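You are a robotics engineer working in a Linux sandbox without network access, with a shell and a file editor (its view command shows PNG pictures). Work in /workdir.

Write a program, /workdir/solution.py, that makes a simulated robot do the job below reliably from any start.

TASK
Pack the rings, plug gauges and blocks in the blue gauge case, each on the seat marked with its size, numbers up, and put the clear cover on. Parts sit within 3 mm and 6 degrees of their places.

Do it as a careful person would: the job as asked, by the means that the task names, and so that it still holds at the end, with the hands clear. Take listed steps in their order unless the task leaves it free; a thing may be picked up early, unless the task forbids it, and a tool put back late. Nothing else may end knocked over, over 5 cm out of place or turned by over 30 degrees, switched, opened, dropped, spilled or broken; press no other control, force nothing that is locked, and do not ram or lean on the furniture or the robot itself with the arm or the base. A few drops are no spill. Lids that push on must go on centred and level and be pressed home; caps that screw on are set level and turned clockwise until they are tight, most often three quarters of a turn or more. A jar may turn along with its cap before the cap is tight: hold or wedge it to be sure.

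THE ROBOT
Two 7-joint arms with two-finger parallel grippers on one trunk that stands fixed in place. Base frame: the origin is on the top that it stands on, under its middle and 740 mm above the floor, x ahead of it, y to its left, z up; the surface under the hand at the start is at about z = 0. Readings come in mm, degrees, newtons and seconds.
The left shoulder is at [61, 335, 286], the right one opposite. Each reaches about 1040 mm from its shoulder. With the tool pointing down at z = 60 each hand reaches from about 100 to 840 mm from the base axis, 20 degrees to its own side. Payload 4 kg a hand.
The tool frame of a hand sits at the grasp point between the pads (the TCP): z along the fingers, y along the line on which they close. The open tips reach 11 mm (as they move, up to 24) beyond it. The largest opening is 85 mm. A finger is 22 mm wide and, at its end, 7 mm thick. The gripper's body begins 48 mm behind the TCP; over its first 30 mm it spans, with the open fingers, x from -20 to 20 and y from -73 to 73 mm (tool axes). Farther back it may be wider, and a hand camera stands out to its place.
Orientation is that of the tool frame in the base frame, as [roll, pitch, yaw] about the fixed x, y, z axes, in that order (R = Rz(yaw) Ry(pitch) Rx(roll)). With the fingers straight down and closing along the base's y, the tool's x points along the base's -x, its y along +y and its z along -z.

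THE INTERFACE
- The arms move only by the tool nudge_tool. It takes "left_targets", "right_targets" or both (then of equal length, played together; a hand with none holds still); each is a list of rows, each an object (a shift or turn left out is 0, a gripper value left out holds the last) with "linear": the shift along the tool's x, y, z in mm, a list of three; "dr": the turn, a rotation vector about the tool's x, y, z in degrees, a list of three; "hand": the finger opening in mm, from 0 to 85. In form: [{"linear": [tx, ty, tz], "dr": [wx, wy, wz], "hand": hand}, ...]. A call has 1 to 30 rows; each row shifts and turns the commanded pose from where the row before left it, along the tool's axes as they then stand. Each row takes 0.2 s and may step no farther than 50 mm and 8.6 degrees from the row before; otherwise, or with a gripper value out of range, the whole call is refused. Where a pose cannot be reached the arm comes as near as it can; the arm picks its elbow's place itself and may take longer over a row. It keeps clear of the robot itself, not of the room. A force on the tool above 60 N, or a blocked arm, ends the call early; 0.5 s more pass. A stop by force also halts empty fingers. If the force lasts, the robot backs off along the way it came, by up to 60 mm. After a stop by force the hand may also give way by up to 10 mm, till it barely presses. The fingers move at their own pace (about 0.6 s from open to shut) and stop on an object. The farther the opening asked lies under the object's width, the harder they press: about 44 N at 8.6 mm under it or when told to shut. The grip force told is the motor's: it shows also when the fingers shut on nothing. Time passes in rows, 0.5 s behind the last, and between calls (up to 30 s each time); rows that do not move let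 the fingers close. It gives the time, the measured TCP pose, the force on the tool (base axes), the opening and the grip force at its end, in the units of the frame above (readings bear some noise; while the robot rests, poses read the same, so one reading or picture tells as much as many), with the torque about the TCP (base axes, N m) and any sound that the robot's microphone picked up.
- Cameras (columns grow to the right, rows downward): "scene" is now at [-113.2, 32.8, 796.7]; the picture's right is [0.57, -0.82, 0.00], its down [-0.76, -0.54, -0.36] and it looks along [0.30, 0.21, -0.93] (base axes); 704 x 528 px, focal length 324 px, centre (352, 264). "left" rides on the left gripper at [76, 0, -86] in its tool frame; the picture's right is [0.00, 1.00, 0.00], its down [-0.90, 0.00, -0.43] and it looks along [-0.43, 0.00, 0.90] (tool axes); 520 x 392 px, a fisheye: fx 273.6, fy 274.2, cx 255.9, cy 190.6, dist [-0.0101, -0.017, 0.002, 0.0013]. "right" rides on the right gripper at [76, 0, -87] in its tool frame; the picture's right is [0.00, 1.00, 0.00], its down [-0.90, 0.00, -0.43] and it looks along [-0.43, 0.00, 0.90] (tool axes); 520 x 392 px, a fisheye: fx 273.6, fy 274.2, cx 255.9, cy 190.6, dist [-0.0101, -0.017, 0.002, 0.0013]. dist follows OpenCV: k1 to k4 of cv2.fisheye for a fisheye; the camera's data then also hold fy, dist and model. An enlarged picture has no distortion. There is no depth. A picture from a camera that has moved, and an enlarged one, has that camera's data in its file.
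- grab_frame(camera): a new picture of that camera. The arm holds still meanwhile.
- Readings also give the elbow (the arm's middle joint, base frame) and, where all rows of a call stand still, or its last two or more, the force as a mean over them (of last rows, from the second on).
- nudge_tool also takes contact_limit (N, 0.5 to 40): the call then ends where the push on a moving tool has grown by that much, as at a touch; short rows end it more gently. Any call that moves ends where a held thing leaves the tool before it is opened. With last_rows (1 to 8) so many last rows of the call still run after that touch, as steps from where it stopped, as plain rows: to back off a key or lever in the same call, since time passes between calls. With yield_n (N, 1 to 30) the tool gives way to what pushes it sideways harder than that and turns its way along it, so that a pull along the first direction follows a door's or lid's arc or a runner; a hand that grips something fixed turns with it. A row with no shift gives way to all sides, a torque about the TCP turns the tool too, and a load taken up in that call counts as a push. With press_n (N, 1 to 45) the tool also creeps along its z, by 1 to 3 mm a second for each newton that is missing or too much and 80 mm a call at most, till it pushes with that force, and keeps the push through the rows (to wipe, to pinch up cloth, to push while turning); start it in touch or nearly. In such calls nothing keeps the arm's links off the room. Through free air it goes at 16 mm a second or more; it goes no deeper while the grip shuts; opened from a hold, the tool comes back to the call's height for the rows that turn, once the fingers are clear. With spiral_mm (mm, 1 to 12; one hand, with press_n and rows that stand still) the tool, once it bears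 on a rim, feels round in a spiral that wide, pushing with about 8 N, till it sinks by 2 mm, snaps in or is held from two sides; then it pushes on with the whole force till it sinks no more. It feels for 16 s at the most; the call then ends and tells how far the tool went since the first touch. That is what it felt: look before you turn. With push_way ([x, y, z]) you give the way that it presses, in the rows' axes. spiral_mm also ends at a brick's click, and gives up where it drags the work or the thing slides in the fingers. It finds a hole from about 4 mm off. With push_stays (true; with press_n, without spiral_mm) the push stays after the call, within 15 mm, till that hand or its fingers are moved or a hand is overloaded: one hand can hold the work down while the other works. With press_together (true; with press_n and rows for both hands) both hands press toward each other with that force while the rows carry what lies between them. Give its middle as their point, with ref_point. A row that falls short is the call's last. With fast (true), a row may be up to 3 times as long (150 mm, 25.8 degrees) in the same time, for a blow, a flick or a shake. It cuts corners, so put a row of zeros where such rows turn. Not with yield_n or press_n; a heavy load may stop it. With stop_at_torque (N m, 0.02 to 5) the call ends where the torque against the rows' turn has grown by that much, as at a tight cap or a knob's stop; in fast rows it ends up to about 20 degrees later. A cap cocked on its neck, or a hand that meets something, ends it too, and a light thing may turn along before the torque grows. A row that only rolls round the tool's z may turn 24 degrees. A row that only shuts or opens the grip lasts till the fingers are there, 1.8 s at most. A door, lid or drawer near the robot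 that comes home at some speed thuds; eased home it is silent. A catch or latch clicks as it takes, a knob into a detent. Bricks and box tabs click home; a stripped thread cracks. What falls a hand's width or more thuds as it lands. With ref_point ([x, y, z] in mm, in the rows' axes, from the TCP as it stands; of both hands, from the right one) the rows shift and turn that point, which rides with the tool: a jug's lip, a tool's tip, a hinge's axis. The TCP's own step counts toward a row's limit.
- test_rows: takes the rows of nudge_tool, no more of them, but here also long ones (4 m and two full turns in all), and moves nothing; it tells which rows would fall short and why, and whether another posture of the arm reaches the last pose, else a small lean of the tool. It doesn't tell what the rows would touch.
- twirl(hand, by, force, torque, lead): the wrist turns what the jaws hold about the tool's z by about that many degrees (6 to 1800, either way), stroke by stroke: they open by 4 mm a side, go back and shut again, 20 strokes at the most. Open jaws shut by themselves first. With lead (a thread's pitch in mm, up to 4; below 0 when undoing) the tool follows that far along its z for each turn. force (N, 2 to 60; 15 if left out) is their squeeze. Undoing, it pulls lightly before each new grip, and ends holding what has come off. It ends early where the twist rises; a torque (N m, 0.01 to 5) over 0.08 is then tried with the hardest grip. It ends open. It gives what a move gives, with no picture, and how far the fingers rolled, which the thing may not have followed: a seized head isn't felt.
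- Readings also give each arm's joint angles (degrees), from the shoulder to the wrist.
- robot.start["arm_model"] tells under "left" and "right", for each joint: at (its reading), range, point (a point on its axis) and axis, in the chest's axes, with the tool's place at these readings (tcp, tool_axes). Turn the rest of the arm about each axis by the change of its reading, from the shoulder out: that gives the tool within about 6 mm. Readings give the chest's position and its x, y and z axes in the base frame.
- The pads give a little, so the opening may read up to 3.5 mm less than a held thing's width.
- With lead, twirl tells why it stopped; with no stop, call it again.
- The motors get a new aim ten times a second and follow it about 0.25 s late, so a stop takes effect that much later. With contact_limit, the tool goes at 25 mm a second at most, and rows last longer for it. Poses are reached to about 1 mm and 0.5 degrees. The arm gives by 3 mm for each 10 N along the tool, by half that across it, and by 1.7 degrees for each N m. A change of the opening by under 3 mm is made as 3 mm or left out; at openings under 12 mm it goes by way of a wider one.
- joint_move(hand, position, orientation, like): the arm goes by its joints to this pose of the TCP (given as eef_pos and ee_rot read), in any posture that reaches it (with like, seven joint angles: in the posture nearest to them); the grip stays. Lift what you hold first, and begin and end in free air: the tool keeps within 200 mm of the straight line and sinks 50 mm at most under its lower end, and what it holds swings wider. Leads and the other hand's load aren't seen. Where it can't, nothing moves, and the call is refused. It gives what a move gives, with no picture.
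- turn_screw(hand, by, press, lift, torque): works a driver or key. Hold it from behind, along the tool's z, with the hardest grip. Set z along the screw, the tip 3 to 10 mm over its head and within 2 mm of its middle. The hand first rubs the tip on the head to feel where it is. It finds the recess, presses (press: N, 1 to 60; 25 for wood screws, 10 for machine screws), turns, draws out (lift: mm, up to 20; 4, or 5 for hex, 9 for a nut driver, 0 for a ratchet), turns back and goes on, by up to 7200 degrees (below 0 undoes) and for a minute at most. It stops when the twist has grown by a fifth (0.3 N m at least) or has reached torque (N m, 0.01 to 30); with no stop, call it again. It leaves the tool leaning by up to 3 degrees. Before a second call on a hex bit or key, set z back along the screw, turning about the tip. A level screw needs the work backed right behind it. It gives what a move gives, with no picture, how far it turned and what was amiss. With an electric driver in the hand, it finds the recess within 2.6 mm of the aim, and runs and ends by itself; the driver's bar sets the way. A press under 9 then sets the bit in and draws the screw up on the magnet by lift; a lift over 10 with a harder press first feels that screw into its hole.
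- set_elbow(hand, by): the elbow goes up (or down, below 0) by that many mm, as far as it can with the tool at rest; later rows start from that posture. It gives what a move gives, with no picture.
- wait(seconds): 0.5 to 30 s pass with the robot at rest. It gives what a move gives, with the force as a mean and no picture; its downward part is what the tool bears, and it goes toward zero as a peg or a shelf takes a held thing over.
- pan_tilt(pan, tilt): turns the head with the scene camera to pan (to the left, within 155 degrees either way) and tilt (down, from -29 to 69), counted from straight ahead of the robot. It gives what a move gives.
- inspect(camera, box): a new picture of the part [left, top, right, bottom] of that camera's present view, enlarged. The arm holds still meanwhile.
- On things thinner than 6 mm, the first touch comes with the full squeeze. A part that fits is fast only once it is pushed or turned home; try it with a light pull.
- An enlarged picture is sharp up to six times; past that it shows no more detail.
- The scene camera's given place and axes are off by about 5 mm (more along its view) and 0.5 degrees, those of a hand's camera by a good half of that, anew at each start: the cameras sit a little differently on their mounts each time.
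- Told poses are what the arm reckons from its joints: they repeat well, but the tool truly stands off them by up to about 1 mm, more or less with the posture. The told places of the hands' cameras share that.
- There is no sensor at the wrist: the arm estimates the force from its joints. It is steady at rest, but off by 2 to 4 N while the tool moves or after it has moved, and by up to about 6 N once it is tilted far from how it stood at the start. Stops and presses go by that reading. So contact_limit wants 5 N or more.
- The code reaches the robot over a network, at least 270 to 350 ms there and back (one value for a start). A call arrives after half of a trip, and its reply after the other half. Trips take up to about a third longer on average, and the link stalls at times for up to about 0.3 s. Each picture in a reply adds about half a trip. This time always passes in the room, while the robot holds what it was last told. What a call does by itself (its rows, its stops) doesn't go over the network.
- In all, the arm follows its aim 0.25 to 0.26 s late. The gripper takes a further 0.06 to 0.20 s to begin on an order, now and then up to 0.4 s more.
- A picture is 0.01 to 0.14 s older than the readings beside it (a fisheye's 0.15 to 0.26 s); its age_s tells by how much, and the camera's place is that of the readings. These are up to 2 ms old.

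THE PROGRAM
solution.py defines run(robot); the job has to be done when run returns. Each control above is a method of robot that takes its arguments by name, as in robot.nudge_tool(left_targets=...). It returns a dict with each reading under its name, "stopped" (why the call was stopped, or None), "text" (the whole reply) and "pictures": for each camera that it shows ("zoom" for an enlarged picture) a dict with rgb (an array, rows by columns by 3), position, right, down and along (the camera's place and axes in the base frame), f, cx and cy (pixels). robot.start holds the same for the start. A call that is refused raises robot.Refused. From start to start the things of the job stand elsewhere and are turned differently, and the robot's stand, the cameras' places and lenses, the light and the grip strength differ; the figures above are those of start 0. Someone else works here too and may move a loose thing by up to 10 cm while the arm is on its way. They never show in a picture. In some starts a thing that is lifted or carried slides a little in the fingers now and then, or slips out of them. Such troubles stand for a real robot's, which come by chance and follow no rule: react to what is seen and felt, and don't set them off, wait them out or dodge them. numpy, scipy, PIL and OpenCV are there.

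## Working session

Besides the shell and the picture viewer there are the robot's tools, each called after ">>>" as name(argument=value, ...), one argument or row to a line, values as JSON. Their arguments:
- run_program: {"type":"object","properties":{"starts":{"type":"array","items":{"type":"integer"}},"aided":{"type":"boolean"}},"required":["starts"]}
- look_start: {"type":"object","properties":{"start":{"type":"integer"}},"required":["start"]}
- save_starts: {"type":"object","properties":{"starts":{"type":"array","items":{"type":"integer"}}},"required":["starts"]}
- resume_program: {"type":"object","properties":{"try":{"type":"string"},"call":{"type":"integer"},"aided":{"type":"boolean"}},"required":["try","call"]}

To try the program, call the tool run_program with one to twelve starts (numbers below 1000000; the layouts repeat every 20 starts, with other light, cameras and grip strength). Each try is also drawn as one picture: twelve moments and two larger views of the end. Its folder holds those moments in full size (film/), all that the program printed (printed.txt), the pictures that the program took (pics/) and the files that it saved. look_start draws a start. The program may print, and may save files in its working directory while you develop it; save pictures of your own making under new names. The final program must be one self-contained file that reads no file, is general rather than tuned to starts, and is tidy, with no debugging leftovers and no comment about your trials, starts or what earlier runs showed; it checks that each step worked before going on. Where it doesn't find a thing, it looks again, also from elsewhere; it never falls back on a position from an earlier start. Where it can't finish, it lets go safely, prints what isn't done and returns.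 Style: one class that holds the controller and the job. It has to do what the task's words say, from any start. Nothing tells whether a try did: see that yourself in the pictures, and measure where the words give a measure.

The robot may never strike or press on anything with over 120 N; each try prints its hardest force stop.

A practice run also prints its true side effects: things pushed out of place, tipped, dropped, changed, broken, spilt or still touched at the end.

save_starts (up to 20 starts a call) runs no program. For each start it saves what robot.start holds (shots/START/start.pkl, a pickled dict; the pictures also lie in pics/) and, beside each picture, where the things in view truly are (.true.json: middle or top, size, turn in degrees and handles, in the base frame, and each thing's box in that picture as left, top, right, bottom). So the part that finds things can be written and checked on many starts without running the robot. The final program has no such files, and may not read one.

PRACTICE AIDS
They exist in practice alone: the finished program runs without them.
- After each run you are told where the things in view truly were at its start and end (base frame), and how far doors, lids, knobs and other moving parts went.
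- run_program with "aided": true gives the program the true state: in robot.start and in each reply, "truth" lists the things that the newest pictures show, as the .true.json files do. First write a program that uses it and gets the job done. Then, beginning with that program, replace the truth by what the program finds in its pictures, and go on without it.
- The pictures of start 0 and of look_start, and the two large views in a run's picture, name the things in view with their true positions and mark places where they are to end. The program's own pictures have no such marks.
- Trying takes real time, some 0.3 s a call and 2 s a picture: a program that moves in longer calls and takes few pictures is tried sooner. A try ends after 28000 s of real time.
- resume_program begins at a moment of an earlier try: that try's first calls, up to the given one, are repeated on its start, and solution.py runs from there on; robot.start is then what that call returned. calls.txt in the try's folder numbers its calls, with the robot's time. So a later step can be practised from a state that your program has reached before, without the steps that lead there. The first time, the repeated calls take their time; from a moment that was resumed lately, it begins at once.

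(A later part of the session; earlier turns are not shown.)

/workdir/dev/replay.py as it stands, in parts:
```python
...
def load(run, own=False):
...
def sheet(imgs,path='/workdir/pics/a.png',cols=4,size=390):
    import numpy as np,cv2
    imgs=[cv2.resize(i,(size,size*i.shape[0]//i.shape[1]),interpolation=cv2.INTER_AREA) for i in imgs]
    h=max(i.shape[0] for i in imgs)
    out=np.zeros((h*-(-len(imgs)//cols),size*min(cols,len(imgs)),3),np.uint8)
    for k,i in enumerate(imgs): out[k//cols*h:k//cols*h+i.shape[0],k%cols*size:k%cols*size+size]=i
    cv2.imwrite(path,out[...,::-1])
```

>>> run_program(
  starts=[15,19,6,3,10,11],
  aided=true,
)

```text
start 15: the program ran to its end; ended at 470 s after 348 calls; force stops 0; side effects: none; picture: runs/016_start15/film.png
truly, at the start (base frame, mm): setting ring middle [542.0, -166.0, 8.0], turned 158.0 degrees; setting ring middle [104.0, -43.0, 8.0], turned 109.0 degrees; setting ring middle [113.0, -230.0, 8.0], turned 35.0 degrees; plug gauge middle [280.0, -73.0, 31.0], turned -166.0 degrees; plug gauge middle [458.0, -158.0, 31.0], turned -139.0 degrees; plug gauge middle [358.0, -256.0, 31.0], turned -55.0 degrees; plug gauge middle [465.0, -285.0, 31.0], turned -32.0 degrees; length block middle [361.0, -181.0, 10.0], turned 70.0 degrees; length block middle [516.0, 187.0, 10.0], turned 39.0 degrees; dust cover middle [257.0, 507.0, 51.0], turned -11.0 degrees; gauge case middle [335.0, 150.0, 24.0], turned 90.0 degrees; plug gauge stand middle [230.0, -115.0, 11.0], turned 90.0 degrees
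truly, at the end (base frame, mm): setting ring middle [565.0, -95.0, 8.0], turned 157.0 degrees; setting ring middle [356.0, -87.0, 8.0], turned 123.0 degrees; setting ring middle [480.0, -55.0, 8.0], turned 29.0 degrees; plug gauge middle [323.0, -26.0, 9.0], turned 165.0 degrees; plug gauge middle [342.0, 35.0, 87.0], turned 164.0 degrees; plug gauge middle [257.0, 126.0, 44.0], turned -48.0 degrees; plug gauge middle [307.0, 121.0, 46.0], turned 16.0 degrees; length block middle [340.0, 44.0, 46.0], turned 82.0 degrees; length block middle [411.0, 182.0, 46.0], turned 59.0 degrees; dust cover middle [344.0, 286.0, 83.0], turned -68.0 degrees; gauge case middle [335.0, 150.0, 24.0], turned 90.0 degrees

start 19: the program ran to its end; ended at 728 s after 477 calls; force stops 0; side effects: none; picture: runs/016_start19/film.png
truly, at the start (base frame, mm): setting ring middle [236.0, 104.0, 8.0], turned 178.0 degrees; setting ring middle [389.0, 242.0, 8.0], turned 120.0 degrees; setting ring middle [140.0, -25.0, 8.0], turned 74.0 degrees; plug gauge middle [483.0, 123.0, 31.0], turned 0.0 degrees; plug gauge middle [532.0, -200.0, 31.0], turned -96.0 degrees; plug gauge middle [225.0, 169.0, 31.0], turned -159.0 degrees; plug gauge middle [353.0, 91.0, 31.0], turned -120.0 degrees; length block middle [216.0, 30.0, 10.0], turned 87.0 degrees; length block middle [478.0, -130.0, 10.0], turned 64.0 degrees; dust cover middle [387.0, -546.0, 51.0], turned 58.0 degrees; gauge case middle [315.0, -200.0, 24.0], turned -90.0 degrees; plug gauge stand middle [420.0, 65.0, 11.0], turned -90.0 degrees
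truly, at the end (base frame, mm): setting ring middle [296.0, 79.0, 8.0], turned 170.0 degrees; setting ring middle [339.0, -123.0, 44.0], turned 120.0 degrees; setting ring middle [241.0, -127.0, 50.0], turned 75.0 degrees; plug gauge middle [394.0, -65.0, 25.0], turned -26.0 degrees; plug gauge middle [446.0, -184.0, 9.0], turned -95.0 degrees; plug gauge middle [505.0, 98.0, 9.0], turned -178.0 degrees; plug gauge middle [524.0, -227.0, 10.0], turned -175.0 degrees; length block middle [286.0, -35.0, 10.0], turned -89.0 degrees; length block middle [353.0, -226.0, 46.0], turned -60.0 degrees; dust cover middle [392.0, -301.0, 75.0], turned 73.0 degrees; gauge case middle [315.0, -200.0, 24.0], turned -90.0 degrees; drill middle [453.0, 833.0, 56.0], turned -90.0 degrees; plug gauge stand middle [420.0, 66.0, 11.0], turned -90.0 degrees; end mill middle [453.0, 905.0, 50.0], turned -90.0 degrees

start 6: the program ran to its end; ended at 490 s after 352 calls; force stops 0; side effects: none; picture: runs/016_start6/film.png
truly, at the start (base frame, mm): setting ring middle [13.0, -118.0, 8.0], turned -137.0 degrees; setting ring middle [271.0, -141.0, 8.0], turned 64.0 degrees; setting ring middle [351.0, -21.0, 8.0], turned 76.0 degrees; plug gauge middle [249.0, -42.0, 31.0], turned -135.0 degrees; plug gauge middle [557.0, -37.0, 31.0], turned 62.0 degrees; plug gauge middle [501.0, 107.0, 31.0], turned -103.0 degrees; plug gauge middle [278.0, 45.0, 31.0], turned 35.0 degrees; length block middle [349.0, -130.0, 10.0], turned -53.0 degrees; length block middle [107.0, 210.0, 10.0], turned 63.0 degrees; dust cover middle [324.0, 509.0, 51.0], turned -129.0 degrees; plug gauge stand middle [180.0, -65.0, 11.0], turned 90.0 degrees; gauge case middle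 [285.0, 200.0, 24.0], turned 90.0 degrees
truly, at the end (base frame, mm): setting ring middle [429.0, -37.0, 8.0], turned -71.0 degrees; setting ring middle [308.0, -79.0, 8.0], turned 83.0 degrees; setting ring middle [485.0, 87.0, 8.0], turned 83.0 degrees; plug gauge middle [238.0, 57.0, 9.0], turned 111.0 degrees; plug gauge middle [282.0, 146.0, 45.0], turned 145.0 degrees; plug gauge middle [371.0, 147.0, 45.0], turned -67.0 degrees; plug gauge middle [226.0, 186.0, 46.0], turned 116.0 degrees; length block middle [292.0, 104.0, 46.0], turned 68.0 degrees; length block middle [270.0, 245.0, 39.0], turned 90.0 degrees; dust cover middle [294.0, 225.0, 98.0], turned 97.0 degrees; gauge case middle [285.0, 200.0, 24.0], turned 90.0 degrees; plug gauge stand middle [180.0, -65.0, 11.0], turned 90.0 degrees; drill middle [147.0, -833.0, 56.0], turned 90.0 degrees

start 3: the program ran to its end; ended at 498 s after 375 calls; force stops 0; side effects: none; picture: runs/016_start3/film.png
truly, at the start (base frame, mm): setting ring middle [282.0, -200.0, 8.0], turned -14.0 degrees; setting ring middle [125.0, 3.0, 8.0], turned -144.0 degrees; setting ring middle [522.0, 55.0, 8.0], turned -116.0 degrees; plug gauge middle [487.0, 164.0, 31.0], turned -162.0 degrees; plug gauge middle [186.0, 102.0, 31.0], turned 112.0 degrees; plug gauge middle [318.0, -28.0, 31.0], turned 73.0 degrees; plug gauge middle [178.0, 224.0, 31.0], turned -16.0 degrees; length block middle [475.0, -122.0, 10.0], turned -14.0 degrees; length block middle [307.0, 49.0, 10.0], turned 102.0 degrees; dust cover middle [309.0, 589.0, 51.0], turned 133.0 degrees; plug gauge stand middle [230.0, -15.0, 11.0], turned 90.0 degrees; gauge case middle [335.0, 250.0, 24.0], turned 90.0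 degrees
truly, at the end (base frame, mm): setting ring middle [324.0, 35.0, 8.0], turned -137.0 degrees; setting ring middle [192.0, 63.0, 24.0], turned 163.0 degrees; setting ring middle [459.0, 208.0, 16.0], turned -64.0 degrees; plug gauge middle [320.0, 224.0, 45.0], turned 110.0 degrees; plug gauge middle [288.0, 84.0, 9.0], turned -97.0 degrees; plug gauge middle [157.0, 223.0, 9.0], turned 89.0 degrees; plug gauge middle [205.0, 284.0, 10.0], turned -90.0 degrees; length block middle [422.0, 103.0, 10.0], turned -99.0 degrees; length block middle [280.0, 50.0, 10.0], turned 32.0 degrees; dust cover middle [355.0, 386.0, 76.0], turned 99.0 degrees; gauge case middle [335.0, 250.0, 24.0], turned 90.0 degrees; drill middle [197.0, -783.0, 56.0], turned 90.0 degrees; deburring brush middle [400.0, -885.0, 31.0], turned 90.0 degrees; collet board middle [305.0, -855.0, 12.0], turned 90.0 degrees; end mill middle [197.0, -855.0, 50.0], turned 90.0 degrees

start 10: the program ran to its end; ended at 461 s after 326 calls; force stops 0; side effects: none; picture: runs/016_start10/film.png
truly, at the start (base frame, mm): setting ring middle [597.0, 140.0, 8.0], turned 96.0 degrees; setting ring middle [501.0, 119.0, 8.0], turned 109.0 degrees; setting ring middle [153.0, 21.0, 8.0], turned -120.0 degrees; plug gauge middle [446.0, -48.0, 31.0], turned -54.0 degrees; plug gauge middle [315.0, -266.0, 31.0], turned 169.0 degrees; plug gauge middle [184.0, 281.0, 31.0], turned 121.0 degrees; plug gauge middle [246.0, 144.0, 31.0], turned -146.0 degrees; length block middle [358.0, 278.0, 10.0], turned 103.0 degrees; length block middle [254.0, 205.0, 10.0], turned -62.0 degrees; dust cover middle [407.0, -441.0, 51.0], turned 151.0 degrees; plug gauge stand middle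 [420.0, 165.0, 11.0], turned -90.0 degrees; gauge case middle [315.0, -100.0, 24.0], turned -90.0 degrees
truly, at the end (base frame, mm): setting ring middle [597.0, 140.0, 8.0], turned 96.0 degrees; setting ring middle [419.0, -518.0, 84.0], turned 13.0 degrees; setting ring middle [238.0, -66.0, 44.0], turned -141.0 degrees; plug gauge middle [711.0, -351.0, 9.0], turned 132.0 degrees; plug gauge middle [362.0, -177.0, 67.0], turned -164.0 degrees; plug gauge middle [207.0, 305.0, 9.0], turned 138.0 degrees; plug gauge middle [377.0, 101.0, 51.0], turned -153.0 degrees; length block middle [379.0, 86.0, 10.0], turned 93.0 degrees; length block middle [330.0, -145.0, 39.0], turned -90.0 degrees; dust cover middle [407.0, -441.0, 51.0], turned 151.0 degrees; drill middle [453.0, 933.0, 56.0], turned -90.0 degrees

start 11: the program ran to its end; ended at 464 s after 328 calls; force stops 0; side effects: none; picture: runs/016_start11/film.png
truly, at the start (base frame, mm): setting ring middle [288.0, -7.0, 8.0], turned -40.0 degrees; setting ring middle [329.0, 289.0, 8.0], turned -114.0 degrees; setting ring middle [96.0, 185.0, 8.0], turned 103.0 degrees; plug gauge middle [301.0, 81.0, 31.0], turned -95.0 degrees; plug gauge middle [613.0, -68.0, 31.0], turned 17.0 degrees; plug gauge middle [221.0, 113.0, 31.0], turned 176.0 degrees; plug gauge middle [421.0, 202.0, 31.0], turned -69.0 degrees; length block middle [176.0, 159.0, 10.0], turned 119.0 degrees; length block middle [556.0, 124.0, 10.0], turned -80.0 degrees; dust cover middle [419.0, -479.0, 51.0], turned 20.0 degrees; gauge case middle [315.0, -200.0, 24.0], turned -90.0 degrees; plug gauge stand middle [420.0, 65.0, 11.0], turned -90.0 degrees
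truly, at the end (base frame, mm): setting ring middle [288.0, -7.0, 8.0], turned -40.0 degrees; setting ring middle [349.0, 228.0, 8.0], turned -122.0 degrees; setting ring middle [297.0, -176.0, 60.0], turned 89.0 degrees; plug gauge middle [343.0, -24.0, 9.0], turned -165.0 degrees; plug gauge middle [383.0, -183.0, 44.0], turned -31.0 degrees; plug gauge middle [301.0, -184.0, 45.0], turned -2.0 degrees; plug gauge middle [392.0, -261.0, 67.0], turned -54.0 degrees; length block middle [299.0, -2.0, 26.0], turned 106.0 degrees; length block middle [563.0, 121.0, 10.0], turned -77.0 degrees; dust cover middle [419.0, -479.0, 51.0], turned 20.0 degrees; drill middle [453.0, 833.0, 56.0], turned -90.0 degrees; end mill middle [453.0, 905.0, 50.0], turned -90.0 degrees
```

```bash
cd /workdir && grep -h DROP runs/016*/dev.txt | sed 's/^\[[0-9 s]*\] DROP //' | sort | cut -c1-100; cd dev; cat > samples.py <<'E'
import glob,pickle,numpy as np
def samples(runs='016'):
    out=[]
    for d in sorted(glob.glob(f'/workdir/runs/{runs}*')):
        for k,s in enumerate(pickle.load(open(d+'/samples.pkl','rb'))):
            s['id']=f'{d.split("start")[1]}.{k}'; out.append(s)
    return out
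if __name__=='__main__':
    import sys,cv2; from replay import sheet
    imgs=[]
    for s in samples():
        if s['kind'] in sys.argv[1].split(',') and s['views']:
            for v in s['views'][1::2][:int(sys.argv[2])]:
                im=cv2.resize(v.rgb,(200,200),interpolation=cv2.INTER_AREA); cv2.putText(im,f"{s['id']} t{s['true']['tilt']} z{s['true']['centre'][2]:.0f}",(2,14),0,0.5,(255,255,0),1); imgs.append(im)
    sheet(imgs,cols=int(sys.argv[3]),size=200)
E
python3 samples.py block,ring 3 6; cp ../pics/a.png ../pics/b.png;  python3 samples.py plug 2 8
```

```text
block 40 tool [ 319. -105.  198.] [299.0, -2.0, 26.0] tilt 0 yaw 106.0
block 40 tool [ 329. -146.  203.] [286.0, -35.0, 10.0] tilt 180 yaw -89.0
block 40 tool [278. 131. 202.] [292.0, 104.0, 46.0] tilt 0 yaw 68.0
block 40 tool [320.  97. 204.] [340.0, 44.0, 46.0] tilt 0 yaw 82.0
block 40 tool [341.  -2. 196.] [379.0, 86.0, 10.0] tilt 90 yaw 93.0
block 40 tool [376. 136. 196.] [421.0, 103.0, 10.0] tilt 90 yaw -99.0
block 55 tool [ 336. -240.  203.] [353.0, -226.0, 46.0] tilt 0 yaw -60.0
block 55 tool [316.  88. 174.] [281.0, 49.0, 10.0] tilt 90 yaw 29.0
block 55 tool [345. 191. 198.] [411.0, 182.0, 46.0] tilt 0 yaw 59.0
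block 55 tool [496.  48. 178.] [563.0, 121.0, 10.0] tilt 0 yaw -77.0
cover None tool [ 335. -230.  261.] [392.0, -301.0, 75.0] tilt 10 yaw 73.0
cover None tool [284. 200. 260.] [294.0, 225.0, 98.0] tilt 6 yaw 97.0
cover None tool [335. 250. 260.] [355.0, 386.0, 76.0] tilt 10 yaw 99.0
cover None tool [340. 193. 258.] [344.0, 286.0, 83.0] tilt 14 yaw -68.0
plug 12 tool [ 382. -122.  214.] [394.0, -65.0, 25.0] tilt 48 yaw -26.0
plug 12 tool [218. 122. 218.] [238.0, 57.0, 9.0] tilt 90 yaw 111.0
plug 12 tool [266. 172. 217.] [319.0, 226.0, 44.0] tilt 90 yaw 109.0
plug 12 tool [267.  72. 217.] [323.0, -26.0, 9.0] tilt 90 yaw 165.0
plug 12 tool [363. -56. 206.] [343.0, -24.0, 9.0] tilt 90 yaw -165.0
plug 12 tool [386. -23. 215.] [711.0, -351.0, 9.0] tilt 90 yaw 132.0
plug 14 tool [ 379. -101.  214.] [362.0, -177.0, 67.0] tilt 0 yaw -164.0
plug 14 tool [ 383. -175.  218.] [446.0, -184.0, 9.0] tilt 90 yaw -95.0
plug 14 tool [ 389. -164.  215.] [383.0, -183.0, 44.0] tilt 90 yaw -31.0
plug 14 tool [218. 174. 215.] [312.0, 142.0, 67.0] tilt 0 yaw 102.0
plug 14 tool [288.  99. 213.] [342.0, 35.0, 87.0] tilt 0 yaw 164.0
plug 14 tool [332.  28. 193.] [288.0, 84.0, 9.0] tilt 90 yaw -97.0
plug 17 tool [ 370. -201.  214.] [302.0, -184.0, 45.0] tilt 90 yaw -2.0
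plug 17 tool [226. 238. 192.] [207.0, 305.0, 9.0] tilt 90 yaw 138.0
plug 17 tool [258. 218. 214.] [352.0, 205.0, 67.0] tilt 0 yaw -77.0
plug 17 tool [265. 276. 217.] [291.0, 234.0, 67.0] tilt 0 yaw 105.0
plug 17 tool [269. 175. 218.] [310.0, 146.0, 67.0] tilt 0 yaw -115.0
plug 17 tool [543.  -0. 197.] [505.0, 98.0, 9.0] tilt 90 yaw -178.0
plug 20 tool [ 382. -276.  216.] [392.0, -261.0, 67.0] tilt 0 yaw -54.0
plug 20 tool [ 388. -246.  214.] [524.0, -227.0, 10.0] tilt 90 yaw -175.0
plug 20 tool [220. 276. 217.] [262.0, 199.0, 67.0] tilt 0 yaw 40.0
plug 20 tool [265. 325. 218.] [205.0, 284.0, 10.0] tilt 90 yaw -90.0
plug 20 tool [304. 214. 215.] [369.0, 184.0, 67.0] tilt 0 yaw -101.0
plug 20 tool [456.  48. 194.] [377.0, 101.0, 51.0] tilt 0 yaw -153.0
ring 20 tool [300.  80. 102.] [296.0, 79.0, 8.0] tilt 0 yaw 170.0
ring 20 tool [382. 147. 198.] [324.0, 35.0, 8.0] tilt 180 yaw -137.0
ring 20 tool [440. -41.  99.] [429.0, -37.0, 8.0] tilt 0 yaw -71.0
ring 20 tool [606. -65. 168.] [565.0, -95.0, 8.0] tilt 0 yaw 157.0
ring 25 tool [ 271. -196.  202.] [339.0, -123.0, 44.0] tilt 0 yaw 120.0
ring 25 tool [ 398. -580.  380.] [419.0, -518.0, 84.0] tilt 0 yaw 13.0
ring 25 tool [221.  91. 174.] [192.0, 63.0, 24.0] tilt 51 yaw 163.0
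ring 25 tool [361. -20. 162.] [308.0, -79.0, 8.0] tilt 0 yaw 83.0
ring 25 tool [378. 109. 174.] [349.0, 228.0, 8.0] tilt 0 yaw -122.0
ring 25 tool [460. -62. 166.] [356.0, -87.0, 8.0] tilt 0 yaw 123.0
ring 30 tool [ 268. -225.  193.] [241.0, -127.0, 50.0] tilt 18 yaw 75.0
ring 30 tool [ 273. -269.  200.] [288.0, -7.0, 8.0] tilt 0 yaw -40.0
ring 30 tool [ 274. -168.  199.] [246.0, -76.0, 51.0] tilt 15 yaw -135.0
ring 30 tool [381. 316. 199.] [440.0, 249.0, 27.0] tilt 57 yaw -98.0
ring 30 tool [480. -60.  98.] [480.0, -55.0, 8.0] tilt 0 yaw 29.0
ring 30 tool [498. 127. 171.] [485.0, 87.0, 8.0] tilt 0 yaw 83.0
```

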